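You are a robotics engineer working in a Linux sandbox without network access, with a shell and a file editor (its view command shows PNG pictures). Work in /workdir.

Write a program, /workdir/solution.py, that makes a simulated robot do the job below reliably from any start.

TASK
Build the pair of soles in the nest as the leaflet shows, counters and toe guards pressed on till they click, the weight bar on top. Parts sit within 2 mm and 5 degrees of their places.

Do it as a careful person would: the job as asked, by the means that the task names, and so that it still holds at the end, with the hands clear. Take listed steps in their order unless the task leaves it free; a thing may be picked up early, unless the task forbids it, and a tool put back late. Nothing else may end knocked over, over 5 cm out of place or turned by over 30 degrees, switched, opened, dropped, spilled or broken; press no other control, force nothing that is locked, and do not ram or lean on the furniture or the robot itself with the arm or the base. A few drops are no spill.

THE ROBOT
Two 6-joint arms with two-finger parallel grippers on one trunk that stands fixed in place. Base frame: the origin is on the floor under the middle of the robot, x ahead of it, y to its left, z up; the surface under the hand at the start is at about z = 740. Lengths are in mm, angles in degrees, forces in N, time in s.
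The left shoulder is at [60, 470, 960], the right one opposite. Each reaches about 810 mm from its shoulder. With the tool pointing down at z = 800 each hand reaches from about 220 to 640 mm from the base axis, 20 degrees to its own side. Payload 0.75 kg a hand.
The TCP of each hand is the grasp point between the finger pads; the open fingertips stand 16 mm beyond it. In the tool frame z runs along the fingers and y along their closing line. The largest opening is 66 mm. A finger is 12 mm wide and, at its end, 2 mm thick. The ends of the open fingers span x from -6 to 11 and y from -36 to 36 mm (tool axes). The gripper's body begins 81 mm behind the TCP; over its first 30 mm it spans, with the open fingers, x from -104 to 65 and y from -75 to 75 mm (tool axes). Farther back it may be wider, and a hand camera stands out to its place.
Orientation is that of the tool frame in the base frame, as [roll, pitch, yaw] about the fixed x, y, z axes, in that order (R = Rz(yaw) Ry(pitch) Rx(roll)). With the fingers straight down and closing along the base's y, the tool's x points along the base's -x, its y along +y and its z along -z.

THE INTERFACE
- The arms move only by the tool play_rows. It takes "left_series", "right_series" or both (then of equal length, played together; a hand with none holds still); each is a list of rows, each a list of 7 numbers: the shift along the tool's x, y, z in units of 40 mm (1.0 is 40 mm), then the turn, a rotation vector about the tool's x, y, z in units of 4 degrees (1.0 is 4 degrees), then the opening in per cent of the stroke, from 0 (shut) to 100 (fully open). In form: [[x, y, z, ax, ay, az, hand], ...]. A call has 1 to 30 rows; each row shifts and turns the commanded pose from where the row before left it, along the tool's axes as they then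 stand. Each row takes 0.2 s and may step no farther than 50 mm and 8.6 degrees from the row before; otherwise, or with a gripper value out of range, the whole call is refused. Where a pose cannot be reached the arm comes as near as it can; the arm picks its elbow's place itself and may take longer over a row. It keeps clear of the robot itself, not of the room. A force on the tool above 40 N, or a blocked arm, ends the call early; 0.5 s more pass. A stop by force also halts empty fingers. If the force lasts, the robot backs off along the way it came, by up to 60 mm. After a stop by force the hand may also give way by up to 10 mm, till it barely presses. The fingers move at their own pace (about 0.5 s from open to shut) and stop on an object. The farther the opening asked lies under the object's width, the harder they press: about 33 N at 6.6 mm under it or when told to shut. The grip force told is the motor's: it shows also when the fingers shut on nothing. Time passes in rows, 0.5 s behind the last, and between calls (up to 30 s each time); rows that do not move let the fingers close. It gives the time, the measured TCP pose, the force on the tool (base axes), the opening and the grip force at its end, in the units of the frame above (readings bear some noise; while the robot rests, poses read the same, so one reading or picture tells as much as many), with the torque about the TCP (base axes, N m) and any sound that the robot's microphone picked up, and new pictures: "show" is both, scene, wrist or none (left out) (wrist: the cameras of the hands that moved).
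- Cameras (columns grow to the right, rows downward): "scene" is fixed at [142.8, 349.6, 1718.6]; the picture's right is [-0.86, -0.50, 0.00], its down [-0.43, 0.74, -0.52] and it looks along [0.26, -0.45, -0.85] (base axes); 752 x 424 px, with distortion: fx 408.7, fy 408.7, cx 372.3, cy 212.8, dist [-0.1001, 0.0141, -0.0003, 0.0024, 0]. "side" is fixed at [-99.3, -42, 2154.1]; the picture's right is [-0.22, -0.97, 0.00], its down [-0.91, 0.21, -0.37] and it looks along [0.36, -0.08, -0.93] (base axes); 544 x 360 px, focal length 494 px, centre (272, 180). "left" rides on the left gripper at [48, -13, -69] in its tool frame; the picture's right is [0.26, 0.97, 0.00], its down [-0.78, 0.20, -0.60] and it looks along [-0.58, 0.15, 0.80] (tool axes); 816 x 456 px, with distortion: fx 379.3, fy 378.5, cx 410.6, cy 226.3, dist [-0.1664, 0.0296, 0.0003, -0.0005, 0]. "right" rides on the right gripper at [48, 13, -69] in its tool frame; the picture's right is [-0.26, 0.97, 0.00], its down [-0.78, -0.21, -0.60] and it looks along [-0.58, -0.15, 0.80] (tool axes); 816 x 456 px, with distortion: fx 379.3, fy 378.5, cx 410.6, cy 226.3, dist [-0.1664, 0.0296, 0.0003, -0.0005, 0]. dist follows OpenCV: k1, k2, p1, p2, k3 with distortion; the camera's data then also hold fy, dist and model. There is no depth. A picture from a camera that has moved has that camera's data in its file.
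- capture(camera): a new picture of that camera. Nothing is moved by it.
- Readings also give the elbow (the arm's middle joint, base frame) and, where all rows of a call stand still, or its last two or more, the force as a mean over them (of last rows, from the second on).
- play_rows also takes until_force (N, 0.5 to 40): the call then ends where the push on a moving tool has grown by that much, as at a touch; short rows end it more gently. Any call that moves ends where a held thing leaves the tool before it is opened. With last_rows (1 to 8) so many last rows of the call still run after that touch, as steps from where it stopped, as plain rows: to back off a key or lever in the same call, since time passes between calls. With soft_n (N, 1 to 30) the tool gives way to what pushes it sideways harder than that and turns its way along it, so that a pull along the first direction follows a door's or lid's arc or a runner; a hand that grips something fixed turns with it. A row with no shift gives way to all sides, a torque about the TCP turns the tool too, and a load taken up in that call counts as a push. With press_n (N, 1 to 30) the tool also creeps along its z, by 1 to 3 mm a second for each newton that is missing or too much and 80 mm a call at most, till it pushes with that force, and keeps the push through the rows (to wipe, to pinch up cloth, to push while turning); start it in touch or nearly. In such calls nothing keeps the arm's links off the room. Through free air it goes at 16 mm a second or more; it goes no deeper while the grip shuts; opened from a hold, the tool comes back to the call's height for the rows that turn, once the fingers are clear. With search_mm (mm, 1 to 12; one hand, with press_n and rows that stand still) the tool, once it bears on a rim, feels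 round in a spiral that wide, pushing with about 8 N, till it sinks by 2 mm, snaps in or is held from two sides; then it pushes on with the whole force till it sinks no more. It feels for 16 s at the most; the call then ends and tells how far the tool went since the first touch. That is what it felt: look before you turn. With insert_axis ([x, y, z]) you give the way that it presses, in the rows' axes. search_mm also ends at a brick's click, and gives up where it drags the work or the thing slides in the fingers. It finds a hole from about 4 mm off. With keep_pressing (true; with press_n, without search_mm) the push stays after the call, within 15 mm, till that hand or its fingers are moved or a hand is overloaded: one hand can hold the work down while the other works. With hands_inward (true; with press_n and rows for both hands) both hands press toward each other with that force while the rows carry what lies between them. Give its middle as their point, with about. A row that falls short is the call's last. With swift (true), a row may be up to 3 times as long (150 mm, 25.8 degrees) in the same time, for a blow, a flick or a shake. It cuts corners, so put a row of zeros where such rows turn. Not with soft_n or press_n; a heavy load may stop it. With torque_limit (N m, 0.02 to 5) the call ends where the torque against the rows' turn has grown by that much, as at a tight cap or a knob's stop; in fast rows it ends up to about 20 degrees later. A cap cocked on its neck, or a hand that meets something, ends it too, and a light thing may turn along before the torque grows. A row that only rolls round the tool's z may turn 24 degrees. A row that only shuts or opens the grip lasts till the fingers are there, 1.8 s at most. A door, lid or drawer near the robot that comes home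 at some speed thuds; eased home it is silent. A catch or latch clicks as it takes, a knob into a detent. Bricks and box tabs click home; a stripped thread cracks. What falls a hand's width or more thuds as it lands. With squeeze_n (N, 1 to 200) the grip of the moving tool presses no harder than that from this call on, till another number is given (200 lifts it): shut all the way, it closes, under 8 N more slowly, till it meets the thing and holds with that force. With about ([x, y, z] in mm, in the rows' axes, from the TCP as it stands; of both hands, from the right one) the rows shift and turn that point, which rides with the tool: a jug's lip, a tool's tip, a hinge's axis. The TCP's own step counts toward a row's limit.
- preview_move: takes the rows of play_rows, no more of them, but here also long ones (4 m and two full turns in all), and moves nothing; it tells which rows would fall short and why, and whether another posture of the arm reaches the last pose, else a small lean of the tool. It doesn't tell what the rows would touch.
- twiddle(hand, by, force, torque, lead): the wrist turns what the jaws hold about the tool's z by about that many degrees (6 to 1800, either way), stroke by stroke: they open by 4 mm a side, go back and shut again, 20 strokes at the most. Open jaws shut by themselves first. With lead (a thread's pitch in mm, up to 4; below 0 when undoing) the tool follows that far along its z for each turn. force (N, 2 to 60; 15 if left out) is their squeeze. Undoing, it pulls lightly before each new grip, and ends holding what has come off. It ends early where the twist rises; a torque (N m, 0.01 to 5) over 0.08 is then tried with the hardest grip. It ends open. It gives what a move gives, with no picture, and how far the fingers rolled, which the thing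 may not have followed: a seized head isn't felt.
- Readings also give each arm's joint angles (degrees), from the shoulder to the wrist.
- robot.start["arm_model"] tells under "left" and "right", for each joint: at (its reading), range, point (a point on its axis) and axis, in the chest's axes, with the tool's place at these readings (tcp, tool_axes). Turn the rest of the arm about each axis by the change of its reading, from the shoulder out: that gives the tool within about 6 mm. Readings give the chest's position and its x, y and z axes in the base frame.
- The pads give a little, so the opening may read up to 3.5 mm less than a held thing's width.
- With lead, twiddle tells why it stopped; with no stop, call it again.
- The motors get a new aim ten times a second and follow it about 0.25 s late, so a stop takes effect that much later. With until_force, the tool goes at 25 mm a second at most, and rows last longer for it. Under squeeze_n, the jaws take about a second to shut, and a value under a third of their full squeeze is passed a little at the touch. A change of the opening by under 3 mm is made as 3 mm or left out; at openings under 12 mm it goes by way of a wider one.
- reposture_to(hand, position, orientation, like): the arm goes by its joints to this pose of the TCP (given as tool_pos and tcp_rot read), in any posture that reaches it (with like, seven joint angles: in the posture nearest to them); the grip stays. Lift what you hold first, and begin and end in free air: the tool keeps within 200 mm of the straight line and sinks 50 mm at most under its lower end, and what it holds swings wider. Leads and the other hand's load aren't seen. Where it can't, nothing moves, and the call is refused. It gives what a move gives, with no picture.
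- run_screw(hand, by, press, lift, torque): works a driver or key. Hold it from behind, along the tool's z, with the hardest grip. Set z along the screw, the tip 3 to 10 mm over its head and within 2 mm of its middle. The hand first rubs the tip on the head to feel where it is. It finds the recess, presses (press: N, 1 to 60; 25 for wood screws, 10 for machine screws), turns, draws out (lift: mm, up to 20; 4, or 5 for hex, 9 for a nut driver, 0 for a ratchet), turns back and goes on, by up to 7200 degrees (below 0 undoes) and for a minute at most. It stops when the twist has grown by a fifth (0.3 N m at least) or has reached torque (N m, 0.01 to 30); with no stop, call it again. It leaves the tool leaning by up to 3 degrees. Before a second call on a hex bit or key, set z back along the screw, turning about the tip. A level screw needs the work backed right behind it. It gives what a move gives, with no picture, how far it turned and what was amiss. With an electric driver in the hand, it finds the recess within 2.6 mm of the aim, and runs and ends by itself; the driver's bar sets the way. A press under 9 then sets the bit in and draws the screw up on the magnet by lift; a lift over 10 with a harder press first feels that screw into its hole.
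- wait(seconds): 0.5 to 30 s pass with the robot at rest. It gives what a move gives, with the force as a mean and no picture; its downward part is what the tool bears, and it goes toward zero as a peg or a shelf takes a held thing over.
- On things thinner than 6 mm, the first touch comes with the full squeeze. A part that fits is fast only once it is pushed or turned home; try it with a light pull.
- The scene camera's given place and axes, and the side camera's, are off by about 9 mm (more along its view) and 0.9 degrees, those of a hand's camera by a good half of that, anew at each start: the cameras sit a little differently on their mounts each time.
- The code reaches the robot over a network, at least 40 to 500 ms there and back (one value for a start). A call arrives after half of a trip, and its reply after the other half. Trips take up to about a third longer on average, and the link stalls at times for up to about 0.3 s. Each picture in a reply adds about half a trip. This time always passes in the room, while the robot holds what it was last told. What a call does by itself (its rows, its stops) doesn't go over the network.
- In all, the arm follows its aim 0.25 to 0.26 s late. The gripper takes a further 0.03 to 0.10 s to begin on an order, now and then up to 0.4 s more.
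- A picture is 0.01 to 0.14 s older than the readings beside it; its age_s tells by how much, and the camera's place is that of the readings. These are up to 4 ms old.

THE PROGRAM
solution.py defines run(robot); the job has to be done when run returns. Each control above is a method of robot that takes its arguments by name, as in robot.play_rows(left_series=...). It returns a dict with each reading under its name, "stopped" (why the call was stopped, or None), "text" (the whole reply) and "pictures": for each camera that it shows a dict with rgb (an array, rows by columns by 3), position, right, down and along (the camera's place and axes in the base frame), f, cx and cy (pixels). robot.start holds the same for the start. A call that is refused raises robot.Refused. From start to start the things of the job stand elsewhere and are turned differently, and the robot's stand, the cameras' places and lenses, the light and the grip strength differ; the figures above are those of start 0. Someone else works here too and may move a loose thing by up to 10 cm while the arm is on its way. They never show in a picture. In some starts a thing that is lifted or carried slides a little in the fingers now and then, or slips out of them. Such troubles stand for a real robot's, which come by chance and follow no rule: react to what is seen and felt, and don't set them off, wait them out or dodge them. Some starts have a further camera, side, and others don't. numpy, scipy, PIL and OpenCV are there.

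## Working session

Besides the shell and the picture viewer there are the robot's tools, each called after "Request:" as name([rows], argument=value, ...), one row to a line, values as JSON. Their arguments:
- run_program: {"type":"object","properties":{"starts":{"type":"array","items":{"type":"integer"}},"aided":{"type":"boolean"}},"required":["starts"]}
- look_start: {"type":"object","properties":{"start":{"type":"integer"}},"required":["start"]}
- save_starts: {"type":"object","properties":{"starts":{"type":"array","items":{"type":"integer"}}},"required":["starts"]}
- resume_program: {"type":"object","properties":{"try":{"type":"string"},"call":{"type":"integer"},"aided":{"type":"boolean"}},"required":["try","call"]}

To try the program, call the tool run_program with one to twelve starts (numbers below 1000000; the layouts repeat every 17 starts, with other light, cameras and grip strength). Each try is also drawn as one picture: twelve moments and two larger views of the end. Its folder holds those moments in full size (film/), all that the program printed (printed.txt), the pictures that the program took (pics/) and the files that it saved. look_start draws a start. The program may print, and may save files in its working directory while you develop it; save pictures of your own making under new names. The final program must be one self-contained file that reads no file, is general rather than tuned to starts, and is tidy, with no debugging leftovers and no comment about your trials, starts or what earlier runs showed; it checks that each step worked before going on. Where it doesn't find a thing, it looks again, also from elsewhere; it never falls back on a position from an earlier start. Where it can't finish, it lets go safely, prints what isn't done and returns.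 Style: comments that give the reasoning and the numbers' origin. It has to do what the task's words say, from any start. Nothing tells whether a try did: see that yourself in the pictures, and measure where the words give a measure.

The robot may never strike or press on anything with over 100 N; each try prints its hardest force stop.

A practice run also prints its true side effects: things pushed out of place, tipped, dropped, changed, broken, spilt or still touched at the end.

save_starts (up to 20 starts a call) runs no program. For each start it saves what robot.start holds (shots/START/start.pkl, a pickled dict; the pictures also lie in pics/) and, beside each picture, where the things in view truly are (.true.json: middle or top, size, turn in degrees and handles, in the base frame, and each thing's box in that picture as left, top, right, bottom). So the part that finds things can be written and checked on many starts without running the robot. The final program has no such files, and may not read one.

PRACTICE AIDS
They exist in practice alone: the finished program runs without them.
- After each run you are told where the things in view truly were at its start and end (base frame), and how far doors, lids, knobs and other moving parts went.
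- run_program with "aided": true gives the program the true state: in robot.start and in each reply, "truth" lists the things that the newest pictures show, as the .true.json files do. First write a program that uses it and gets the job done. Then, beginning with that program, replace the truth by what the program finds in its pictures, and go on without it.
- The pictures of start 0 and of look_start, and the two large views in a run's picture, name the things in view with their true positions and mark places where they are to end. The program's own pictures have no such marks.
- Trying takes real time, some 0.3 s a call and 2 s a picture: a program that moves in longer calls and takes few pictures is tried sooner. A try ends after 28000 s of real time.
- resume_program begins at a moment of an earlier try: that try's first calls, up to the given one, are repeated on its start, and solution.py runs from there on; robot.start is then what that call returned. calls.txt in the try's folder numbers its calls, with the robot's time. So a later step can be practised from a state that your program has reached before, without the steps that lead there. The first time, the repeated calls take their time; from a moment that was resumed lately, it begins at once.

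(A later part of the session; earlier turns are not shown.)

```bash
cd /workdir; cat src/e_map.py src/f_arm.py
```

```text
# ---------------------------------------------------------------- the map

class Thing:
    """A thing and its estimated pose: value is in the room, or in the hand while it is held."""

    def __init__(self, name, pose=np.eye(4)):
        self.name, self.shape = name, SHAPES[name]
        self.kind = name.removeprefix('left ').removeprefix('right ')
        self.foot = name.split()[0] if name != self.kind else None
        self.value = self.prior = pose
        self.holder = self.grasp = None  # the arm that holds it, and how

    @property
    def pose(self):
        return self.holder.hand @ self.value if self.holder else self.value

    def offset(self):
        return to_twist(inverse(self.prior) @ self.value)

    def correct(self, step):
        self.value = self.value @ from_twist(step)


class Map:
    """Both arms' calibrations and all things' poses, estimated together from picture edges.

    It is a Kalman filter whose update is iterated: fit() moves the values to suit some pictures
    and the priors, commit() makes the result the new priors.
    """

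    WOBBLE = spread(0.3, 0.08)  # what the calibration leaves unexplained in a single picture

    def __init__(self, calibrations):
        self.calibrations, self.things, self.slots = calibrations, [], {}
        self.covariance = self.posterior = np.zeros((0, 0))
        for calibration in calibrations.values():
            self.reset(calibration, Calibration.SPREAD)

    def reset(self, node, deviation):
        """Forgets what is known of a node but its value, which is now known to this deviation."""
        if node not in self.slots:
            self.slots[node] = len(self.covariance) + np.arange(len(deviation))
            self.covariance = np.pad(self.covariance, (0, len(deviation)))
        slot = self.slots[node]
        self.covariance[slot] = self.covariance[:, slot] = 0
        self.covariance[slot, slot] = deviation ** 2
        node.prior = node.value

    def loosen(self, node, deviation):
        self.covariance[self.slots[node], self.slots[node]] += deviation ** 2

    def put(self, thing, value, deviation, holder=None):
        if thing not in self.things:
            self.things.append(thing)
        thing.value, thing.holder, thing.shape = value, holder, SHAPES[thing.name]
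        self.reset(thing, deviation)

    def forget(self, thing):
        thing.value, thing.holder, thing.shape = thing.pose, None, SHAPES[thing.name]
        if thing in self.things:
            self.things.remove(thing)
        self.reset(thing, spread(1, 1))

    def hand(self, picture):
        return self.calibrations[picture.side].hand(picture.joints) @ from_twist(picture.wobble)

    def camera(self, picture):
        return self.hand(picture) @ picture.mount

    def cameras(self, pictures):
        return [self.camera(picture) for picture in pictures]

    def seen(self, picture, thing):
        """The thing's pose in the camera's frame."""
        if thing.holder and thing.holder.side == picture.side:
            return inverse(picture.mount) @ thing.value
        return inverse(self.camera(picture)) @ thing.pose

    def match(self, picture, reach, only=None):
        """Pairs things with edges. reach is in pixels, one number or a function of the thing."""
        camera = self.camera(picture)
        scene = [(thing, camera @ self.seen(picture, thing)) for thing in self.things]
        labels = picture.draw(camera, scene)
        for number, (thing, _) in enumerate(scene):
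            if (only is None or thing in only) and thing not in picture.ignored:
                pixels = reach(thing) if callable(reach) else reach
                picture.found[thing] = picture.edges(camera, scene, labels, number, pixels)

    def step(self, pictures):
        """One Gauss-Newton step on all values and on each picture's wobble."""
        size = len(self.covariance)
        matrix = np.zeros((size + 6 * len(pictures),) * 2)
        matrix[:size, :size] = np.linalg.inv(self.covariance)
        offsets = np.concatenate([node.offset() for node in self.slots])
        vector = np.r_[matrix[:size, :size] @ offsets,
                       np.concatenate([p.wobble / self.WOBBLE ** 2 for p in pictures])]
        for k, picture in enumerate(pictures):
            calibration, own = self.calibrations[picture.side], size + 6 * k + np.arange(6)
            matrix[own, own] += self.WOBBLE ** -2
            of_hand = np.c_[calibration.slopes(picture.joints), np.eye(6)]
            for thing, edges in picture.found.items():
                if len(edges.points) < 6 or thing in picture.ignored:
                    continue
                seen, slopes, slot = self.seen(picture, thing), np.eye(6), self.slots[thing]
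                if not thing.holder:
                    slopes = np.c_[slopes, -adjoint(inverse(picture.mount @ seen)) @ of_hand]
                    slot = np.r_[slot, self.slots[calibration], own]
                weight, pull = edges.evidence(seen)
                matrix[np.ix_(slot, slot)] += slopes.T @ weight @ slopes
                vector[slot] += slopes.T @ pull
        posterior = np.linalg.inv(matrix)
        step = -posterior @ vector
        self.posterior = (posterior + posterior.T)[:size, :size] / 2
        for node, slot in self.slots.items():
            node.correct(step[slot])
        for picture, change in zip(pictures, step[size:].reshape(-1, 6)):
            picture.wobble = picture.wobble + change

    def fit(self, pictures, reaches, only=None):
        for reach in reaches:
            for picture in pictures:
                self.match(picture, reach, only)
            self.step(pictures)
            self.step(pictures)

    def commit(self):
        self.covariance = self.posterior.copy()
        for node in self.slots:
            node.prior = node.value

    def settle(self, thing, level):
        """Takes it as known that a thing lies flat on a level, which corrects the rest as well."""
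        slot, pose = self.slots[thing][2:5], thing.pose
        off = to_twist(inverse(flat(*pose[:2, 3], level, yaw_of(pose))) @ pose)[2:5]
        gain = self.covariance[:, slot] @ np.linalg.inv(
            self.covariance[np.ix_(slot, slot)] + np.diag(spread(0.15, 0.05)[2:5] ** 2))
        for node, own in self.slots.items():
            node.correct(-gain[own] @ off)
        self.posterior = self.covariance - gain @ self.covariance[slot]
        self.commit()

    def revert(self, pictures):
        for picture in pictures:
            picture.wobble = np.zeros(6)
        for node in self.slots:
            node.value = node.prior

    def support(self, pictures, thing):
        """How many of the thing's edge points the pictures confirm, and how many they should."""
        pairs = [(p.found[thing], self.seen(p, thing)) for p in pictures if thing in p.found]
        return sum(e.hits(seen) for e, seen in pairs), sum(e.expected for e, _ in pairs)


# ---------------------------------------------------------------- an arm

STROKE = 66.0
DOWN = np.diag([-1.0, 1, -1])
TIP = np.array([2.5, 0, 16])  # middle of the fingers' ends, in the tool's frame
# The gripper's body from the data sheet, and the camera that stands out of it.
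BODY = np.vstack([np.mgrid[-104:65:7j, -75:75:7j, -111:-81:2j].reshape(3, -1).T,
                  np.mgrid[-45:45:3j, -45:45:3j, -200:-140:3j].reshape(3, -1).T,
                  [(x, y, z) for x, z in ((65, -56), (32, -81)) for y in (-35, 0, 35)]])
# The corners of the gripper that the robot keeps off its own body, as preview_move shows.
HULL = np.array([(-104, 0, -81), (34, 0, -56), (34, 0, -81), (0, 75, -81), (0, -75, -81)]
                + [(x, sign * y, z) for x in (-10, 12) for sign in (-1, 1)
                   for y, z in ((36, 16), (40, -22), (48, -56))])


class Setback(Exception):
    """A step did not work out; the part is looked for and tried anew."""


def hand_pose(at, heading=0.0, pitch=0.0):
    """The hand with its fingers down, closing along a level line, and leaning about that line.

    At heading 0 the camera looks ahead, and a positive pitch points the fingers ahead too.
    """
    return frame(about_z(heading) @ DOWN @ about_y(-pitch), at)


def heading_of(hand):
    return np.arctan2(-hand[0, 1], hand[1, 1])


def raised(pose, height):
    return shift(z=height) @ pose


class Arm:
    """Moves one arm through poses of the map, and takes its pictures.

    Friction holds each joint still within a band round what it is sent. So a moving joint is sent
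    ahead by half that band, and back into its middle at the end, lest it creep on. What is
    still left after a descent, mostly the sag, is kept as the joints' bias.
    """

    # Measured per joint: the swing that frees it from sticking, how its stops then scatter,
    # and its spring in N mm per radian.
    SWING = np.array([0.65, 0, 1.0, 1.3, 1.3, 2.0]) * DEG
    SCATTER = np.array([0.09, 0, 0.17, 0.15, 0.18, 0.22]) * DEG
    SPRING = np.array([43, 265, 227, 12, 45, 10]) * 1000.0

    def __init__(self, robot, side):
        self.robot, self.side, self.linkage = robot, side, Linkage(robot.start, side)
        self.calibration = Calibration(self.linkage)
        self.mount, self.balance = nominal_mount(side), np.ones(3, 'f4')
        self.grip = STROKE  # the opening last asked for
        self.bias, self.usual_bias = np.zeros(6), np.zeros(6)
        self.snapped = False
        self.barred = []  # joints at which the arm fell short
        self.read(robot.start)
        self.aim = self.sent = self.joints
        self.command = self.reading

    def read(self, reply):
        self.reading, self.reply = read_pose(reply, self.side), reply
        self.joints = self.linkage.solve(self.reading)
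        self.opening, self.squeeze = reply[self.side + '_width'], reply[self.side + '_grasp_force']
        self.push = reply[self.side + '_force'][2]
        self.snapped |= 'heard: snap' in reply.get('text', '')

    def trust_reading(self, moved=True):
        """Takes the place where the free hand has come to rest as the one it was aimed at."""
        if self.push > 14:  # in free air, friction shows as up to 7 N
            raise Setback('the hand bears on something')
        self.aim, self.bias = self.joints, np.clip(self.sent - self.joints, -2 * DEG, 2 * DEG)
        self.usual_bias += 0.4 * moved * (self.bias - self.usual_bias)  # evens out the scatter

    @property
    def hand(self):
        return self.calibration.hand(self.joints)

    def bearing(self, hand):
        return np.arctan2(*(hand[:3, 3] - self.linkage.shoulder)[1::-1])

    def solve(self, hand, spare=8 * DEG):
        """The joints for a pose, or None unless each has some range to spare.

        A nearly straight elbow is avoided too, since the arm can't correct outward from there.
        """
        joints = self.calibration.joints(hand)
        if (joints is None or joints[2] - self.linkage.crank < min(5 * spare, 20 * DEG)
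                or (joints < self.linkage.low + spare).any()
                or (joints > self.linkage.high - spare).any()):
            return None
        hull, margin = apply(self.linkage.pose(joints), HULL), spare / DEG
        # The base stands behind x = 200 and below z = 832, a tapering pedestal under the shoulder.
        on_base = (hull[:, ::2] - margin < (200, 832)).all(1)
        on_pedestal = (norm(hull[:, :2] - self.linkage.shoulder[:2]) - margin
                       < np.interp(hull[:, 2], (850, 1000), (130, 75)))
        barred = spare > 2 * DEG and any(abs(joints - bad).max() < 8 * DEG for bad in self.barred)
        return None if barred or (on_base | on_pedestal).any() else joints

    def slopes(self, joints, points):
        """How these points of the hand move with each joint: (joint, point, xyz) in mm per radian."""
        here = apply(self.calibration.hand(joints), points)
        return np.array([apply(self.calibration.hand(joints + step), points) - here
                         for step in np.eye(6) / 1e4]) * 1e4

    def give(self, joints, force):
        """How far the joints' springs must be wound for the fingertips to push straight down."""
        return -force * self.slopes(joints, TIP[None])[:, 0, 2] / self.SPRING

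    def between(self, start, end, pace):
        """Poses along a straight line, at most pace mm and 7.5 degrees apart.

        The hand turns the way round that the wrist's range allows, and a held part stays level.
        """
        first, last_ = (self.bearing(p) + wrap(heading_of(p) - self.bearing(p)) for p in (start, end))
        lean = about_z(-first) @ start[:3, :3]
        change = to_twist(frame(lean.T @ about_z(-last_) @ end[:3, :3]))[3:]
        way = end[:3, 3] - start[:3, 3]
        count = int(max(norm(way) / pace, np.hypot(last_ - first, norm(change)) / (7.5 * DEG))) + 1
        return [frame(about_z(first + t * (last_ - first)) @ lean @ rotation(t * change),
                      start[:3, 3] + t * way) for t in np.arange(1, count + 1) / count]

    def line(self, hands, pace=36):
        """Poses from the present aim through these ones."""
        corners = [self.calibration.hand(self.aim), *hands]
        return [pose for a, b in zip(corners, corners[1:]) for pose in self.between(a, b, pace)]

    def band(self, joints):
        """Half the band of each joint, as measured; the shoulder's grows with the arm's leverage."""
        wrist = self.linkage.elbow_and_wrist(joints)[1] - self.linkage.shoulder
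        shoulder = np.interp(norm(wrist[:2]), (250, 600), (0.45, 1.0))
        return np.array([0.14, shoulder, 0.27, 0.19, 0.3, 0.28]) * DEG

    def send(self, targets, grip=None, show=False, **options):
        """Sends the joints through these targets, a row or more each."""
        self.grip = self.grip if grip is None else grip
        rows = []
        for self.sent in targets:
            goal = self.linkage.pose(self.sent)
            whole = to_twist(inverse(self.command) @ goal)
            for left in range(int(max(norm(whole[:3]) / 49, norm(whole[3:]) / (8.5 * DEG))) + 1, 0, -1):
                step = to_twist(inverse(self.command) @ goal) / left
                self.command = self.command @ from_twist(step)
                step = step / spread(40, 4) * (abs(step) > 1e-9)
                rows.append([*map(float, step), min(100.0, float(100 * self.grip / STROKE))])
        for first in range(0, len(rows), 30):
            pictured = {'show': 'wrist'} if show and first + 30 >= len(rows) else {}
            self.read(self.robot.play_rows(**{self.side + '_series': rows[first:first + 30]},
                                           **pictured, **options))
            short = 'out of reach' in self.reply['text']
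            if short or self.reply['stopped']:
                self.barred += [self.joints] * short
                self.aim = self.sent = self.joints  # the robot now commands the measured pose
                self.command = self.reading
                raise Setback(self.reply['stopped'] or 'the arm fell short')

    def drive(self, aims, **options):
        """Takes the joints through these angles, and leaves them at rest."""
        steps = np.diff([self.aim, *aims], axis=0)
        targets = [aim + self.bias + self.band(aim) * np.clip(step / (0.1 * DEG), -1, 1)
                   for aim, step in zip(aims, steps)]
        self.send([*targets, targets[-1], aims[-1] + self.bias], **options)
        self.aim = aims[-1]

    def play(self, hands, **options):
        aims = [self.solve(hand, 0.0) for hand in hands]
        if any(aim is None for aim in aims):
            raise Setback('a pose is out of reach')
        self.drive(aims, **options)

    def set_grip(self, opening, **options):
        self.send([self.sent], opening, **options)

    def move(self, *hands, **options):
        """Moves through free air."""
        self.play(self.line(hands), **options)

    def land(self, *hands, drop=20, **options):
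        """Moves through free air, and comes down on the last pose from drop mm above it."""
        self.bias = self.usual_bias.copy()
        self.play(self.line([*hands[:-1], raised(hands[-1], drop)])
                  + [raised(hands[-1], drop * share) for share in (0.8, 0.45, 0.15, 0)], **options)
        self.trust_reading()

    def lower(self, goal, **options):
        """Comes straight down from a landing, 4 mm a row."""
        self.play(self.line([goal], 4), **options)

    def dip(self, level):
        """Lowers the TCP to a level by the shoulder alone, which adds no sideways scatter.

        Gives whether it got there. 4 mm sent and not gone are a push of some 5 N.
        """
        slope = self.slopes(self.joints, np.zeros((1, 3)))[1, 0, 2]
        left = self.hand[2, 3] - level + 4
        while left > 0.1 and self.hand[2, 3] > level + 0.6:
            step = min(max(0.85 * (self.hand[2, 3] - level), 1.2), left)
            self.drive([self.aim - np.eye(6)[1] * step / slope])
            left -= step
            note('   dip', self.hand[2, 3] - level, self.push)
        return self.hand[2, 3] <= level + 0.6

    def true_up(self, goal, points, height, tolerance, dip=0.0):
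        """Brings these points of the hand over where the goal has them, height mm up, give or take 2.

        A landing scatters by a mm or two, and a joint that is sent a small step either sticks or
        jumps. So a joint is swung back and forth instead, anew until it stops well, and the
        others are left alone, since each one that moves adds its scatter. The aim allows for
        the slant of a dip by that many mm that is to follow. Gives whether the hand had to move.
        """
        wanted = apply(raised(goal, height), points)
        for attempt in range(20):
            error, slopes = wanted - apply(self.hand, points), self.slopes(self.joints, points)
            slant = (dip > 0) * slopes[1] * [1, 1, 0] / -slopes[1, :, 2].mean()  # per mm of dip
            low = error[:, 2].max()
            error = (error - slant * (dip - low)) * [1, 1, 0]
            miss = norm(error).max()
            note('   servo', error.mean(0)[:2], miss, -low)
            if abs(low) > 2 or miss > 4 + norm(points - points.mean(0)).max() / 50:
                self.land(raised(goal, height), drop=12)
            elif miss < tolerance + 0.03 * attempt:
                return attempt > 0
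            else:
                change = self.fewest_joints(slopes, error + [0, 0, low])
                swung = change != 0
                target = np.where(swung, self.joints + change + self.usual_bias, self.sent)
                edge = target + swung * self.band(self.joints)
                self.send([edge - self.SWING * swung, edge, edge, target])
                self.trust_reading(swung)
        raise Setback('the hand does not settle')

    def fewest_joints(self, slopes, error):
        """The change of those few joints that leave the least error, their own scatter included."""
        slopes, error = (slopes * [1, 1, 0.25]).reshape(6, -1).T, error * [1, 1, 0.25]  # height matters less
        options = []
        for count in (1, 2, 3):
            for chosen in map(list, itertools.combinations((0, 2, 3, 4, 5), count)):
                # A hand that tilts by a degree counts like an error of 0.3 mm.
                rows = np.vstack([slopes[:, chosen], np.eye(count) * 17 * len(error) ** 0.5])
                wanted = np.r_[error.ravel(), np.zeros(count)]
                change = np.zeros(6)
                change[chosen] = np.linalg.lstsq(rows, wanted, rcond=None)[0]
                options.append((((rows @ change[chosen] - wanted) ** 2).sum()
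                                + ((slopes * self.SCATTER)[:, chosen] ** 2).sum() / 2, change))
        return min(options, key=lambda option: option[0])[1]

    def press(self, most):
        """Pushes straight down, 5 N harder each time up to most or to a snap, and eases off again."""
        start, give = self.aim, self.give(self.joints, 1.0)
        for force in range(10, most + 1, 5):
            self.drive([start + give * (force - 2.5), start + give * force])
            note('   press', force, self.reply[self.side + '_force'], self.hand[:3, 3], self.snapped)
            if self.snapped or self.push > 31:  # the robot stops at 40 N
                break
        self.drive([start + give * force / 2, self.joints])

    def snapshot(self):
        """The newest picture with the readings that go with it."""
        pictures = self.reply.get('pictures') or {}
        if self.side not in pictures:
            pictures = self.robot.capture(camera=self.side)['pictures']
        return pictures[self.side]['rgb'], self.joints, self.opening
```

```bash
cd /workdir; cat src/g_find.py src/h_room.py src/j_grasp.py
```

```text
# ---------------------------------------------------------------- finding things

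def period_of(kind):
    """The turn after which a thing looks the same; next to none for a round one."""
    return {'heel cushion': 1e-9, 'side pad': 1e-9, 'ball pad': np.pi, 'shank': np.pi,
            'weight bar': np.pi}.get(kind, 2 * np.pi)


def relief(cue, valid, soft):
    """From -1 to 1, how the cue stands out from its near surroundings."""
    around = cv2.GaussianBlur(cue * valid, (0, 0), 2.5) / (cv2.GaussianBlur(valid, (0, 0), 2.5) + 1e-6)
    return np.tanh((cue - around) / soft) * valid


def shank_coloured(rgb, picture):
    """A shank is 0.4 times as bright as the table, and more where it glints; cloth is far darker."""
    grey = rgb[..., 1] / picture.table_grey()
    return (grey > 0.2) & (grey < 0.72) & (norm(chroma_of(rgb)) < 0.17)


def candidates(picture, camera, thing, level, known):
    """Poses on a level at which the thing's outline correlates with the picture seen from above."""
    shape, look = thing.shape, thing.shape.look
    step = np.clip(shape.radius / 20, 1.2, 3)
    z, contours, _ = shape.slices[len(shape.slices) // 3] if look == 'blue' else next(
        cut for cut in shape.slices if cut[2])
    corner = camera[:2, 3] + 200 * camera[:2, 2] - 360
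    cells = np.mgrid[:720:step, :720:step].transpose(2, 1, 0) + corner
    points = apply(inverse(camera), lift(cells.reshape(-1, 2), level + z)).reshape(len(cells), -1, 3)
    pixels = project(points).astype('f4')
    valid = (in_view(pixels) & (at_pixels(picture.blind, pixels) == 0)
             & (norm(points) < 2.1 * (camera[2, 3] - level))).astype('f4')
    rgb = cv2.remap(picture.image, pixels[..., 0], pixels[..., 1], cv2.INTER_LINEAR)
    grey = np.log(rgb.mean(2) + 10)
    if look in CHROMA:
        alike = likeness(rgb, look).astype('f4')
        cue, wanted = relief(alike, valid, 0.15), valid * alike > 0.6
    elif look == 'steel':  # it mirrors the light or the dark, so only its edges are sure
        slope = np.minimum(np.hypot(*np.gradient(grey)), 0.06)
        cue, wanted = relief(slope, cv2.erode(valid, None), 0.02), valid > 0
    else:
        plain = (grey if look == 'white' else -grey) - 0.6 * norm(chroma_of(rgb))
        if look == 'black':  # the outlines of known things would drown a faint shank
            labels = picture.draw(camera, [(other, other.pose) for other in known])
            valid *= at_pixels(cv2.morphologyEx(labels, cv2.MORPH_GRADIENT, None), pixels) == 0
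            labels = at_pixels(labels, pixels)
            for label in np.unique(labels[valid > 0]):
                plain[labels == label] -= np.median(plain[(labels == label) & (valid > 0)])
        cue, wanted = relief(plain, valid, 0.08), valid > 0
    if wanted.sum() < 30:
        return []
    rows, columns = (slice(max(0, k.min() - 20), k.max() + 20) for k in wanted.nonzero())
    cue, cells = cue[rows, columns], cells[rows, columns]
    fitting = shank_coloured(rgb[rows, columns], picture).astype('f4')
    half = int(shape.radius / step) + 7
    best, best_yaw = np.zeros_like(cue), np.zeros_like(cue)
    for yaw in np.arange(0, period_of(thing.kind), 2 * step / shape.radius):
        mask = np.zeros((8 * half + 4,) * 2, 'u1')
        polygons = [np.rint((c @ about_z(-yaw)[:2, :2] / step + half) * 4 + 1.5).astype('i4')
                    for c in contours]
        if look == 'steel':
            cv2.polylines(mask, polygons, True, 255, 7)
        else:
            cv2.fillPoly(mask, polygons, 255)
        mask = cv2.resize(mask, None, fx=0.25, fy=0.25, interpolation=cv2.INTER_AREA).astype('f4')
        template = mask - cv2.GaussianBlur(mask, (0, 0), 2.5)
        score = cv2.filter2D(cue, -1, template / abs(template).sum(), borderType=cv2.BORDER_CONSTANT)
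        if look == 'black':
            score *= cv2.filter2D(fitting, -1, mask / mask.sum()) > 0.7
        best_yaw[score > best] = yaw
        best = np.maximum(best, score)
    peaks = np.argwhere((best == cv2.dilate(best, np.ones((7, 7)))) & (best > 0.15))
    peaks = sorted(map(tuple, peaks), key=lambda peak: -best[peak])[:20 if look == 'black' else 5]
    return [flat(*cells[peak], level, best_yaw[peak]) for peak in peaks]


class Sighting:
    """A thing fitted to one picture alone, from a first guess, among the things already known."""

    def __init__(self, picture, camera, thing, guess, deviation, known):
        self.picture, self.pose = picture, guess
        near = [(other, other.pose) for other in known if other is not thing and norm(
            other.pose[:2, 3] - guess[:2, 3]) < other.shape.radius + thing.shape.radius + 20]
        prior, first = np.diag(deviation ** -2), min(16, thing.shape.radius * 160 / norm(
            camera[:3, 3] - guess[:3, 3]))
        for reach in (first, 0.8 * first, 0.6 * first, 0.4 * first, 3, 3):
            scene = [(thing, self.pose)] + near
            labels = picture.draw(camera, scene)
            self.edges = picture.edges(camera, scene, labels, 0, max(3, round(reach)))
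            if len(self.edges.points) < 0.2 * len(thing.shape.edge):
                break
            for _ in range(2):
                weight, pull = self.edges.evidence(inverse(camera) @ self.pose)
                pull = pull + prior @ to_twist(inverse(guess) @ self.pose)
                self.pose = self.pose @ from_twist(-np.linalg.solve(weight + prior, pull))
        self.hits = self.edges.hits(inverse(camera) @ self.pose)
        self.share = self.hits / max(self.edges.expected, 0.6 * len(thing.shape.edge))
        self.worth = self.share ** 4
        if thing.kind in RECESS:
            # Nuts and prints can have a small part's outline, but not its even face.
            face = picture.image[cv2.erode((labels == 3).astype('u1'), None) > 0]
            dark, bright = np.percentile(face.max(1), [15, 85]) if len(face) else (0, 255)
            self.worth *= np.clip((0.3 - np.log((bright + 10) / (dark + 10))) / 0.12, 0, 1)
            if thing.kind == 'shank' and self.worth:
                self.worth *= shank_coloured(np.median(face, 0), picture)


def sightings(pictures, cameras, thing, level, deviation, known):
    """Groups of sightings that agree on a place, each with its best one first."""
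    found = [Sighting(picture, camera, thing, guess, deviation, known)
             for picture, camera in zip(pictures, cameras)
             for guess in candidates(picture, camera, thing, level, known)]
    groups, period = [], period_of(thing.kind)
    for sighting in sorted(found, key=lambda s: -s.worth):
        if sighting.worth < 0.04:
            break
        group = next((g for g in groups if norm(g[0].pose[:2, 3] - sighting.pose[:2, 3])
                      < 12 + thing.shape.radius / 5), None)
        if group is None:
            groups.append([sighting])
        elif (abs(wrap(yaw_of(group[0].pose) - yaw_of(sighting.pose), period)) < 0.3
              and all(other.picture is not sighting.picture for other in group)):
            group.append(sighting)
    return groups

# ---------------------------------------------------------------- free space

CELL = 2.0
CELLS = np.mgrid[100:900:CELL, -800:800:CELL].transpose(1, 2, 0)


def at_cells(grid, points):
    index = np.rint((points[..., :2] - CELLS[0, 0]) / CELL).astype(int)
    index = np.clip(index, 0, np.subtract(grid.shape, 1))
    return grid[index[..., 0], index[..., 1]]


def heights(things):
    """The height of these things over each cell of the table."""
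    grid = np.full(CELLS.shape[:2], TABLE, 'f4')
    cuts = []
    for thing in things:
        for z, contours, _ in [(0, [thing.shape.outline[:, :2]], False), *thing.shape.slices]:
            contours = [apply(thing.pose, lift(c, z)) for c in contours]
            cuts.append((contours[0][:, 2].mean(), contours))
    for z, contours in sorted(cuts, key=lambda cut: cut[0]):
        polygons = [np.rint((c[:, 1::-1] - CELLS[0, 0, ::-1]) / CELL * 8).astype('i4')
                    for c in contours]
        cv2.fillPoly(grid, polygons, float(z), shift=3)
    return grid


def grown(grid, margin):
    size = 2 * round(margin / CELL) + 1
    return cv2.dilate(grid, cv2.getStructuringElement(cv2.MORPH_ELLIPSE, (size, size)))


def finger_points(opening):
    corners = finger_corners(opening, [0, 3, 6, 10, 15, 20, 27, 35, 45, 60, 80])
    corners[..., 0] -= 2.3 * (corners[..., 0] < 0)  # the pads reach past the visible far edge
    return np.vstack([(corners + share * (np.roll(corners, 1, 1) - corners)).reshape(-1, 3)
                      for share in (0, 0.33, 0.67)])


def footprint(thing, pose):
    """Points all over the underside of a thing at a pose."""
    outline = thing.shape.outline
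    shares = [1] if thing.kind in WALLS else np.linspace(0.05, 1, 8)
    return apply(pose, np.vstack([outline * share for share in shares]))


def gap(points, others):
    """The distance of each point from the nearest other one, seen from above."""
    return cKDTree(others[:, :2]).query(points[:, :2])[0]


class Leaflet:
    """The board behind the nest: A3 in a frame, leaning back by 31 degrees from its lower edge."""

    HALF, HEIGHT, LEAN = 215.0, 262.0, 0.6

    def __init__(self, pictures, cameras, nest_pose):
        # Its paper is warmer in colour than the table; the edges are where that contrast is best.
        warmth = [np.clip(chroma_of(picture.image) @ [1, -1], 0, 0.2) for picture in pictures]

        def contrast(pose, points, inward):
            total = 0
            for picture, camera, image in zip(pictures, cameras, warmth):
                pair = project(apply(inverse(camera) @ pose, [points + inward, points - inward]))
                seen = (in_view(pair) & (at_pixels(picture.fingers, pair) == 0)).all(0)
                total += [1, -1] @ at_pixels(image, pair) @ seen
            return total

        foot = np.linspace((0, -150, 0), (0, 150, 0), 30)
        ahead = nest_pose @ shift(z=TABLE - POCKET_FLOOR)
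        self.pose = max((ahead @ flat(x, 0, 0, yaw * DEG) for x in range(180, 380, 3)
                         for yaw in range(-12, 13, 2)), key=lambda p: contrast(p, foot, [6, 0, 0]))
        side = np.outer(np.linspace(5, 150, 20), [self.LEAN, 0, 1])
        out = np.repeat([(0, 1, 0), (0, -1, 0)], 20, 0)
        self.pose = max((self.pose @ shift(y=y) for y in range(-120, 121, 3)), key=lambda p: contrast(
            p, np.vstack([side, side]) + self.HALF * out, -5 * out))

    def blot_out(self, picture, camera):
        """Keeps the search off the printed parts, which begin 20 mm up the board."""
        corners = [(self.LEAN * z, self.HALF * y, z) for y, z in (
            (1, 20), (-1, 20), (-1, self.HEIGHT), (1, self.HEIGHT), (1, 20))]
        border = np.vstack([np.linspace(a, b, 20) for a, b in zip(corners, corners[1:])])
        border = apply(inverse(camera) @ self.pose, border)
        if border[:, 2].max() > 50:
            cv2.fillPoly(picture.blind, [project(border[border[:, 2] > 50]).astype('i4')], 255)

    def touches(self, points, margin):
        x, y, z = apply(inverse(self.pose), points).T
        return bool(((abs(y) < self.HALF + margin) & (z < self.HEIGHT + margin)
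                     & (x > self.LEAN * z - margin) & (x < self.LEAN * self.HEIGHT + 40)).any())

# ---------------------------------------------------------------- choosing a grasp

WAIST = (-20.0, -3.4)  # where a right sole is narrowest and its sides are parallel
# Per kind: the fingertips' height over its underside, and how far it sinks below its seat's rim.
# A wall is taken high enough for the inner finger to stay clear of the midsole.
HOLD = {'outsole': (4.0, POCKET_DEPTH), 'midsole': (5.0, 6.0), 'shank': (0.5, 4.0),
        'heel cushion': (2.0, 8.0), 'side pad': (2.0, 8.0), 'ball pad': (2.0, 8.0),
        'toe guard': (12.0, 8.0), 'heel counter': (18.0, 8.0), 'insole': (0.7, 26.0),
        'weight bar': (3.0, PIN_HEIGHT - 22)}
PITCHES = (0, 10, -10, 20, -20, 28, -28, 35, -35, 42, -42, 47, 52)  # till the body meets the table
LEEWAY = 11.0  # the fingers open by this much more than the width of what they take
FACE = np.mgrid[-3.5:8.5:13j, 0:0:1j, -8:16:49j].reshape(3, -1).T  # a finger's inner face


class Grasp:
    """A hand's pose in a thing's frame, the width between the fingers, and a cost."""

    def __init__(self, tips, heading, pitch, top, width, cost, leeway=LEEWAY, askew=False):
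        # A leaning finger has one corner lower. The middle of what it touches goes to the point,
        # since a curved wall turns in the pinch until it stands square there.
        face = apply(hand_pose((0, 0, 0), heading, pitch), FACE)
        lowest = face[:, 2].min()
        middle = face[face[:, 2] <= lowest + top - tips[2]].mean(0)
        self.hand = hand_pose(tips - np.r_[middle[:2], lowest], heading, pitch)
        self.tips, self.width, self.opening = tips[2], width, min(width + leeway, STROKE)
        self.askew = askew  # the thing may turn as the fingers shut, so this only serves to fetch it
        self.cost = cost + (pitch / (20 * DEG)) ** 2 + 0.5 * (pitch < 0)


def grasps(thing):
    """All ways to take a thing, with the closing line level."""
    kind, z, top = thing.kind, HOLD[thing.kind][0], thing.shape.height
    a, b = thing.shape.outline[:, :2].max(0)
    if kind in WALLS:  # pinched, best at the middle, where it is pressed on most evenly
        along = np.linspace(0.1, 0.9, 13)
        inner, outer = (wall_point(kind, thing.foot, along, across, lambda h: h) for across in (0, 1))
        lines = [((*(p + q)[:2] / 2, np.clip(p[2] - 10, HOLD['toe guard'][0] - 1, z)),
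                  np.arctan2(*(q - p)[1::-1]) + np.pi / 2, p[2], 3.4, 70 * (t - 0.5) ** 2)
                 for p, q, t in zip(inner, outer, along)]
    elif thing.foot:
        width = {'outsole': 51.0, 'midsole': 41.8, 'insole': 40.3}[kind]
        lines = [((WAIST[0], -SIDES[thing.foot] * WAIST[1], z), 0, top, width, 0)]
    elif kind == 'weight bar':
        lines = [((0, 0, z), np.pi / 2, top, 2 * a, 0)]
    elif period_of(kind) < 1:
        lines = [((0, 0, z), heading * DEG, top, 2 * a, 0) for heading in range(0, 180, 20)]
    else:  # across, or else end to end
        lines = [((0, 0, z), 0, top, 2 * b, 0), ((0, 0, z), np.pi / 2, top, 2 * a, 4)]
    if kind in ('shank', 'ball pad'):
        lines += [((0, 0, z), turn * DEG, top, 2 * b, 12 + abs(turn) / 5, LEEWAY + abs(turn) / 3, True)
                  for turn in (-35, -18, 18, 35)]
    if kind == 'shank':  # it may lie in a tight place
        lines += [((x, 0, z), 0, top, 2 * b, 2 + abs(x) / 8 + (LEEWAY - leeway) / 2, leeway)
                  for x in (-18, -9, 0, 9, 18) for leeway in (LEEWAY, 6)]
    if thing.pose[2, 3] > TABLE + 3 and kind not in WALLS:  # it may be half sunk into something
        lines += [((x, y, z + rise), heading, top, width, cost + 2 * rise, *rest)
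                  for (x, y, _), heading, _, width, cost, *rest in lines
                  for rise in (1.5, 3, 4.5) if z + rise <= top - 1.5]
    return [Grasp(tips, heading + flip, pitch * DEG, *rest)
            for tips, heading, *rest in lines for flip in (0, np.pi) for pitch in PITCHES]


def turns_of(kind):
    """The turns that leave a thing as it was."""
    step = max(period_of(kind), 30 * DEG)
    return [flat(0, 0, 0, yaw) for yaw in np.arange(0, 2 * np.pi - 0.01, step)]


class Planner:
    """Weighs grasps for one thing against the arms' reach and whatever stands around."""

    def __init__(self, bench, thing):
        self.bench, self.thing, self.grasps = bench, thing, grasps(thing)
        self.heights = heights(bench.others(thing))
        self.near, self.far = grown(self.heights, 2), grown(self.heights, 8)
        known = grown(heights(bench.others()), 4) > TABLE
        self.unknown = grown((~bench.bare & ~known).astype('u1'), 3)

    def strain(self, arm, hand):
        """The cost of a pose to an arm: infinite out of reach, high near a limit."""
        joints = arm.solve(hand, 2.5 * DEG)
        if joints is None or arm.solve(raised(hand, TRAVEL + 40 - hand[2, 3]), 2.5 * DEG) is None:
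            return np.inf
        spare = np.minimum(joints - arm.linkage.low, arm.linkage.high - joints).min()
        return (max(0, 1 - spare / (20 * DEG)) * 4 + 5 * (arm.solve(hand, 4 * DEG) is None)
                + max(0, 1 - (joints[2] - arm.linkage.crank) / (60 * DEG)) * 5)

    def crowding(self, arm, hand, opening):
        """The cost of what stands near the hand: infinite if it would be touched."""
        fingers, body = apply(hand, finger_points(opening)), apply(hand, BODY)
        level = np.maximum(fingers[:, 2], fingers[:, 2].min() + 2)
        if ((at_cells(self.heights, fingers) > level).any()
                or (at_cells(self.far, body) > body[:, 2] - 8).any()
                or self.bench.leaflet.touches(np.vstack([body, fingers]), 6)):
            return np.inf
        low = fingers[fingers[:, 2] < TABLE + 14]
        return (5 * (at_cells(self.near, fingers) > level).any()
                + 1.5 * (at_cells(self.far, fingers) > level + 2).any()
                + 3 * at_cells(self.unknown, low).sum() / max(len(low), 1)
                + 3 * at_cells(self.unknown, body[body[:, 2] < TABLE + 30]).any()
                + 2 * self.bench.leaflet.touches(body, 25))

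    def best(self, start, goals, exact=True):
        """The cheapest (cost, arm, grasp, goal) that takes the thing from start to one of goals."""
        options = []
        for arm, grasp in itertools.product(self.bench.arms.values(), self.grasps):
            first = np.inf if exact and grasp.askew else grasp.cost + self.strain(arm, start @ grasp.hand)
            for k, goal in enumerate(goals if first < np.inf else ()):
                turn = abs(wrap(yaw_of(goal) - yaw_of(start)))
                cost = first + 2 * self.strain(arm, goal @ grasp.hand) + 0.2 * turn
                if cost < np.inf:
                    options.append((cost, arm, grasp, k))
        best = (np.inf, None, None, None)
        for cost, arm, grasp, k in sorted(options, key=lambda option: option[0]):
            if cost >= best[0]:
                break
            cost += self.crowding(arm, start @ grasp.hand, grasp.opening)
            if cost < best[0]:
                cost += self.crowding(arm, goals[k] @ grasp.hand, grasp.opening)
            if cost < best[0]:
                best = (cost, arm, grasp, k)
        return best

    def free_spots(self):
        """Poses on the bare table where the thing has room, with the fingers, in the arms' middle."""
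        taken = grown(((self.heights > TABLE) | (self.unknown > 0)).astype('u1'), 12)
        spots = []
        for x, y, yaw in itertools.product(range(240, 560, 20), range(-400, 401, 20),
                                           np.arange(0, period_of(self.thing.kind), np.pi / 4)):
            pose = flat(x, y, TABLE, yaw)
            if not at_cells(taken, footprint(self.thing, pose)).any():
                spots.append(pose)
        return spots

    def by_way_of_table(self, start, goals=()):
        """The cheapest way to a spot from which the goals are in reach: (cost, arm, grasp, spot)."""
        best = (np.inf, None, None, None)
        if self.best(start, [start], exact=False)[0] == np.inf:
            return best
        shoulders = np.array([arm.linkage.shoulder[:2] for arm in self.bench.arms.values()])
        if not goals:
            shoulders = shoulders[None, norm(shoulders - start[:2, 3]).argmin()]
        spots = sorted(self.free_spots(), key=lambda pose: max(
            norm(shoulders - pose[:2, 3]).max(), 400) + 0.2 * norm(start[:2, 3] - pose[:2, 3]))
        for tried, spot in enumerate(spots[:120]):
            if tried >= 16 and best[0] < np.inf:
                break
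            cost, arm, grasp, _ = self.best(start, [spot], exact=False)
            if cost < best[0] and goals:
                cost += self.best(spot, goals)[0]
            if cost < best[0]:
                best = (cost, arm, grasp, spot)
        return best

    def spot_for_held(self):
        """A near and easy spot where the hand can set down what it holds."""
        arm, grasp, best = self.thing.holder, self.thing.grasp, (np.inf, None)
        costs = [(norm((spot - self.thing.pose)[:2, 3]) / 50 + self.strain(arm, spot @ grasp.hand), spot)
                 for spot in self.free_spots()]
        for cost, spot in sorted(costs, key=lambda pair: pair[0]):
            if cost < best[0]:
                cost += self.crowding(arm, spot @ grasp.hand, grasp.opening)
                best = (cost, spot) if cost < best[0] else best
        if best[1] is None:
            raise Setback('there is no room to set it down')
        return best[1]
```

```bash
cd /workdir; cat src/i_bench.py
```

```text
# ---------------------------------------------------------------- looking and moving about

# The parts in the leaflet's order, each with the foot that it goes on.
ORDER = [(kind, foot) for kind in ('outsole', 'midsole', 'shank', 'heel cushion', 'side pad',
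                                   'ball pad', 'toe guard', 'heel counter', 'insole')
         for foot in SIDES] + [('weight bar', None)]
# Places (x, y, heading, pitch) from which the left camera covers its half of the table.
SURVEY = ((260, 340, -20, -15), (260, 180, -20, -15), (260, 60, -20, -15), (290, -20, -20, 0),
          (400, 40, -25, 5), (400, 100, 0, -15), (470, 220, -40, -15), (470, 340, -15, -15),
          (470, 380, 40, -15), (470, 460, 40, -15), (470, 500, 0, -15), (300, 500, 0, -15))
SURVEY_HEIGHT = 940.0
TRAVEL = POCKET_FLOOR + PIN_HEIGHT + 22  # what is carried stays this high, over the nest's pins
ON_TABLE = spread((20, 20, 0.15), (0.05, 0.05, 20))
ANYHOW = spread((20, 20, 8), (10, 10, 20))


class Bench:
    """The two arms and what is known of the table."""

    def __init__(self, robot):
        self.arms = {side: Arm(robot, side) for side in SIDES}
        self.map = Map({side: arm.calibration for side, arm in self.arms.items()})
        self.nest, self.leaflet = Thing('nest'), None
        self.parts = [Thing(f'{foot} {kind}' if f'{foot} {kind}' in SHAPES else kind)
                      for kind, foot in ORDER]
        self.built = {}  # (kind, foot): the part that sits there
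        self.bare = np.zeros(CELLS.shape[:2], bool)  # where the table itself was seen
        self.working = None  # the arm that is not parked

    def others(self, *things):
        return [other for other in self.map.things if other not in things and not other.holder]

    def missing(self):
        return [part for part in self.parts if part not in self.map.things]

    # ---- moving

    def clear_of_leaflet(self, arm, hand, margin=12):
        points = [BODY, finger_points(arm.opening)[::7]]
        points += [apply(thing.value, thing.shape.outline) for thing in self.map.things
                   if thing.holder is arm]
        return not (self.leaflet and self.leaflet.touches(apply(hand, np.vstack(points)), margin))

    def route(self, arm, goal):
        """Corners of a way up, across and to above the goal, round the leaflet if need be."""
        start = arm.calibration.hand(arm.aim)
        held = [apply(t.pose, t.shape.outline)[:, 2].min() for t in self.map.things if t.holder is arm]
        level = TRAVEL + max([TIP[2]] + [arm.hand[2, 3] - z for z in held])
        if norm(goal[:2, 3] - start[:2, 3]) < 8 and norm(to_twist(inverse(start) @ goal)[3:]) < 0.2:
            return [goal]

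        def drawn_in(hand, by):
            inward = -by * about_z(arm.bearing(hand))[:, 0]
            return shift(*inward[:2], max(0, level - hand[2, 3])) @ hand

        for by in (0, 50, 100, 150, 200):
            corners = [start, drawn_in(start, 0), drawn_in(start, by), drawn_in(goal, by),
                       drawn_in(goal, 0), goal]
            corners = [b for a, b in zip([0, *corners], corners) if not np.allclose(a, b)]
            poses = [p for a, b in zip(corners, corners[1:]) for p in arm.between(a, b, 25)]
            if all(arm.solve(p, 1.5 * DEG) is not None and (
                    p[2, 3] < level - 1 or self.clear_of_leaflet(arm, p, 8)) for p in poses):
                return corners[1:] or [goal]
        raise Setback('no free way there')

    def park(self, arm):
        arm.move(*self.route(arm, hand_pose((330, 520 * SIDES[arm.side], 1000))))
        self.working = None

    def go(self, arm, goal, **options):
        """Brings an arm down on a pose, with the other one out of the way."""
        if self.working not in (None, arm):
            self.park(self.working)
        self.working = arm
        arm.land(*self.route(arm, raised(goal, 20))[:-1], goal, **options)

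    def viewpoints(self, arm, point, distance):
        """Hand poses, handiest first, that show the point just over the fingertips."""
        target = arm.mount[:3, 3] * [1, 0, 1] + distance * about_y(-20 * DEG)[:, 2]
        bearing = arm.bearing(shift(*point))
        views = []
        for turn, pitch in itertools.product(range(-135, 136, 15), (-15, 0, 12, 24)):
            hand = hand_pose(point, bearing + turn * DEG, pitch * DEG) @ shift(*-target)
            joints = arm.solve(raised(hand, 20))
            if (joints is not None and arm.solve(hand) is not None and hand[2, 3] > TRAVEL
                    and self.clear_of_leaflet(arm, hand, 20)):
                views.append((norm(joints - arm.joints) + abs(pitch) / 25, len(views), hand))
        return [hand for *_, hand in sorted(views)]

    def views(self, point, distance, count, arms=None, apart=40 * DEG):
        """Up to count (arm, pose) pairs that show a point from different sides."""
        arms = arms or sorted(self.arms.values(), key=lambda arm: norm(
            arm.linkage.shoulder[:2] - point[:2]) - 80 * (arm is self.working))
        chosen = []
        for arm in arms:
            for hand in self.viewpoints(arm, point, distance):
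                if len(chosen) < count and all(
                        abs(wrap(heading_of(hand) - heading_of(h))) > apart for _, h in chosen):
                    chosen.append((arm, hand))
        return chosen

    def pictures_from(self, views):
        pictures = []
        for arm, hand in views:
            self.go(arm, hand, grip=STROKE, show=True)
            pictures.append(Picture(arm, *arm.snapshot()))
        return pictures

    def survey_views(self, arm, turn=0):
        y = SIDES[arm.side]
        hands = [hand_pose((x, out * y, SURVEY_HEIGHT), (heading + turn) * y * DEG, pitch * DEG)
                 for x, out, heading, pitch in SURVEY]
        return [(arm, hand) for hand in hands if arm.solve(raised(hand, 20), 4 * DEG) is not None
                and self.clear_of_leaflet(arm, hand)]

    # ---- finding

    def lay(self, thing, pose):
        """Enters a thing: flat on the table, unless it may lie on something else."""
        under = at_cells(heights(self.others(thing)), footprint(thing, pose))
        if thing is self.nest:
            self.map.put(thing, flat(*pose[:2, 3], POCKET_FLOOR, yaw_of(pose)), ON_TABLE)
        elif (thing.kind in ('shank', 'insole') or under.max() > TABLE + 1  # these two have rests
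              or abs(pose[2, 3] - TABLE) > 9 or tilt_of(pose) > 12 * DEG):
            self.map.put(thing, pose, ANYHOW)
        else:
            self.map.put(thing, flat(*pose[:2, 3], TABLE, yaw_of(pose)), ON_TABLE)

    def find(self, things, pictures, above=0.0):
        """Searches the pictures for those things that are not on the map, and enters them."""
        for picture in pictures if self.leaflet else ():
            self.leaflet.blot_out(picture, self.map.camera(picture))
        for look in ('plate', 'tan', 'white', 'teal', 'steel', 'black', 'blue', 'orange', 'red',
                     'yellow'):  # things that may hide others come first
            missing = [t for t in things if t.shape.look == look and t not in self.map.things]
            cameras, groups = self.map.cameras(pictures), []
            for thing in {thing.name: thing for thing in missing}.values():
                level = TABLE + above + {'nest': 8, 'insole': 10, 'shank': 4}.get(thing.kind, 0)
                # The nest comes before the arms' errors, of up to 6 degrees, are known.
                deviation = {'nest': spread(8, 4), 'shank': spread(8, 10)}.get(
                    thing.kind, spread((5, 5, 3 + above / 3), (1.5 + above / 3,) * 2 + (10,)))
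                groups += [(thing.name, group) for group in sightings(
                    pictures, cameras, thing, level, deviation, self.others())]
            for name, group in sorted(groups, key=lambda pair: -sum(s.worth for s in pair[1])):
                thing = next((t for t in missing if t.name == name), None)
                if thing and sum(s.worth for s in group) > 0.45 and self.is_new(thing, group[0]):
                    self.enter(thing, group)
                    missing.remove(thing)
            if groups:
                for _ in range(5):
                    self.map.step(pictures)

    def is_new(self, thing, sighting):
        """Whether a sighting is neither on the leaflet nor a like thing that is already found."""
        camera = self.map.camera(sighting.picture)
        if self.leaflet and self.leaflet.touches(
                np.linspace(sighting.pose[:3, 3], camera[:3, 3], 60), 5):
            return False
        labels = sighting.picture.draw(camera, [
            (other, other.pose) for other in self.map.things if other.shape.look == thing.shape.look])
        taken = cv2.dilate(labels * (labels != FINGER), np.ones((9, 9)))
        return np.mean(at_pixels(taken, sighting.edges.pixels) > 0) < 0.45

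    def enter(self, thing, group):
        self.lay(thing, group[0].pose)
        for sighting in group:
            # A part that looks the same when turned may have been fitted the other way round.
            edges, turn = sighting.edges, yaw_of(sighting.pose) - yaw_of(thing.pose)
            edges.points = edges.points @ about_z(turn - wrap(turn, period_of(thing.kind))).T
            sighting.picture.found[thing] = edges

    def note_bare_table(self, picture):
        camera = self.map.camera(picture)
        points = apply(inverse(camera), lift(CELLS.reshape(-1, 2), TABLE))
        pixels = project(points)
        grey = picture.image[..., 1] / picture.table_grey()
        plain = (norm(chroma_of(picture.image)) < 0.09) & (grey > 0.6) & (picture.fingers == 0)
        self.bare |= (in_view(pixels) & at_pixels(plain, pixels)
                      & (norm(points) < 2 * (camera[2, 3] - TABLE))).reshape(self.bare.shape)

    def survey(self):
        """Calibrates the cameras and arms, and finds the nest, the leaflet and the parts."""
        for arm in self.arms.values():
            self.park(arm)
        pictures = []
        for turn in (0, 25, -25):
            for arm in self.arms.values():
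                shots = []
                for _, hand in self.survey_views(arm, turn):
                    self.go(arm, hand, grip=STROKE, show=True)
                    shots.append(arm.snapshot())
                images = [rgb for rgb, _, _ in shots]
                arm.balance = white_balance(images)
                arm.mount = find_mount(arm.side, arm.opening, images)
                pictures += [Picture(arm, *shot) for shot in shots]
            self.find([self.nest], pictures)
            if self.nest in self.map.things:
                break
        else:
            raise Setback('the nest is nowhere to be seen')
        self.leaflet = Leaflet(pictures, self.map.cameras(pictures), self.nest.pose)
        # More views of the nest, from several sides, tell the joints' errors apart.
        for arm in sorted(self.arms.values(), key=lambda arm: arm is not self.working):
            for view in self.views(self.nest.pose[:3, 3], 270, 3, [arm]):
                pictures += self.pictures_from([view])
                for reach in (36, 24, 16, 10, 6):
                    self.map.match(pictures[-1], reach)
                    self.map.step(pictures)
        self.map.fit(pictures, (5, 3))
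        self.find(self.parts, pictures)
        self.map.fit(pictures, (6, 3))
        self.leaflet = Leaflet(pictures, self.map.cameras(pictures), self.nest.pose)
        self.map.commit()
        for picture in pictures:
            self.note_bare_table(picture)

    def absorb(self, pictures, reach=12, wanted=()):
        """Refines the map with new pictures, and searches them for the wanted things.

        A thing that a picture doesn't bear out may have been nudged; if that doesn't explain it,
        it is left out of that picture.
        """
        for thing in self.map.things:
            self.map.loosen(thing, spread((0.05, 0.05, 0.01), (0, 0, 0.03)))
        doubted = set()
        while True:
            self.map.fit(pictures, (reach, reach * 2 // 3, 5, 3))
            amiss = [(picture, thing) for picture in pictures for thing in self.map.things
                     if thing not in picture.ignored and 0 <= self.borne_out([picture], thing) < 0.35]
            if not amiss:
                break
            self.map.revert(pictures)
            for picture, thing in amiss:
                if thing in doubted or thing is self.nest:
                    picture.ignored.add(thing)
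            for thing in {thing for _, thing in amiss} - doubted - {self.nest}:
                self.map.loosen(thing, spread((1.5, 1.5, 0), (0, 0, 1)))
                doubted.add(thing)
        for above in (0, 22):  # on the table, or as high as the soles in the nest
            if any(thing not in self.map.things for thing in wanted):
                self.find(wanted, pictures, above)
                self.map.fit(pictures, (5, 3))
        self.map.commit()
        for picture in pictures:
            self.note_bare_table(picture)

    def borne_out(self, pictures, thing):
        """The share of a thing's edges that the pictures confirm; -1 if too little of it shows."""
        hits, expected = self.map.support(pictures, thing)
        if expected < 12:
            return -1
        return 0 if all(thing in picture.ignored for picture in pictures) else hits / expected

    def hunt(self, thing, near=None):
        """Looks for a thing where it was last, on the large things, and all over the table."""
        self.map.forget(thing)
        places = [] if near is None else [(near, 200, 3), (near, 320, 4)]
        places += [(base.pose[:3, 3], 230, 2) for base in self.others()
                   if base.shape.radius > 90 and thing.kind == 'shank']
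        rounds = [lambda at=at, rest=rest: self.views(np.r_[at[:2], TABLE + 10], *rest)
                  for at, *rest in places]
        rounds += [lambda arm=arm, turn=turn: self.survey_views(arm, turn)
                   for turn in (20, -20) for arm in self.arms.values()]
        for views in rounds:
            pictures = self.pictures_from(views())
            if pictures:
                self.absorb(pictures, wanted=self.missing())
            note('  hunt', thing.name, len(pictures), thing in self.map.things and thing.pose[:3, 3], picture=pictures[0] if pictures else None)
            if thing in self.map.things:
                return
```

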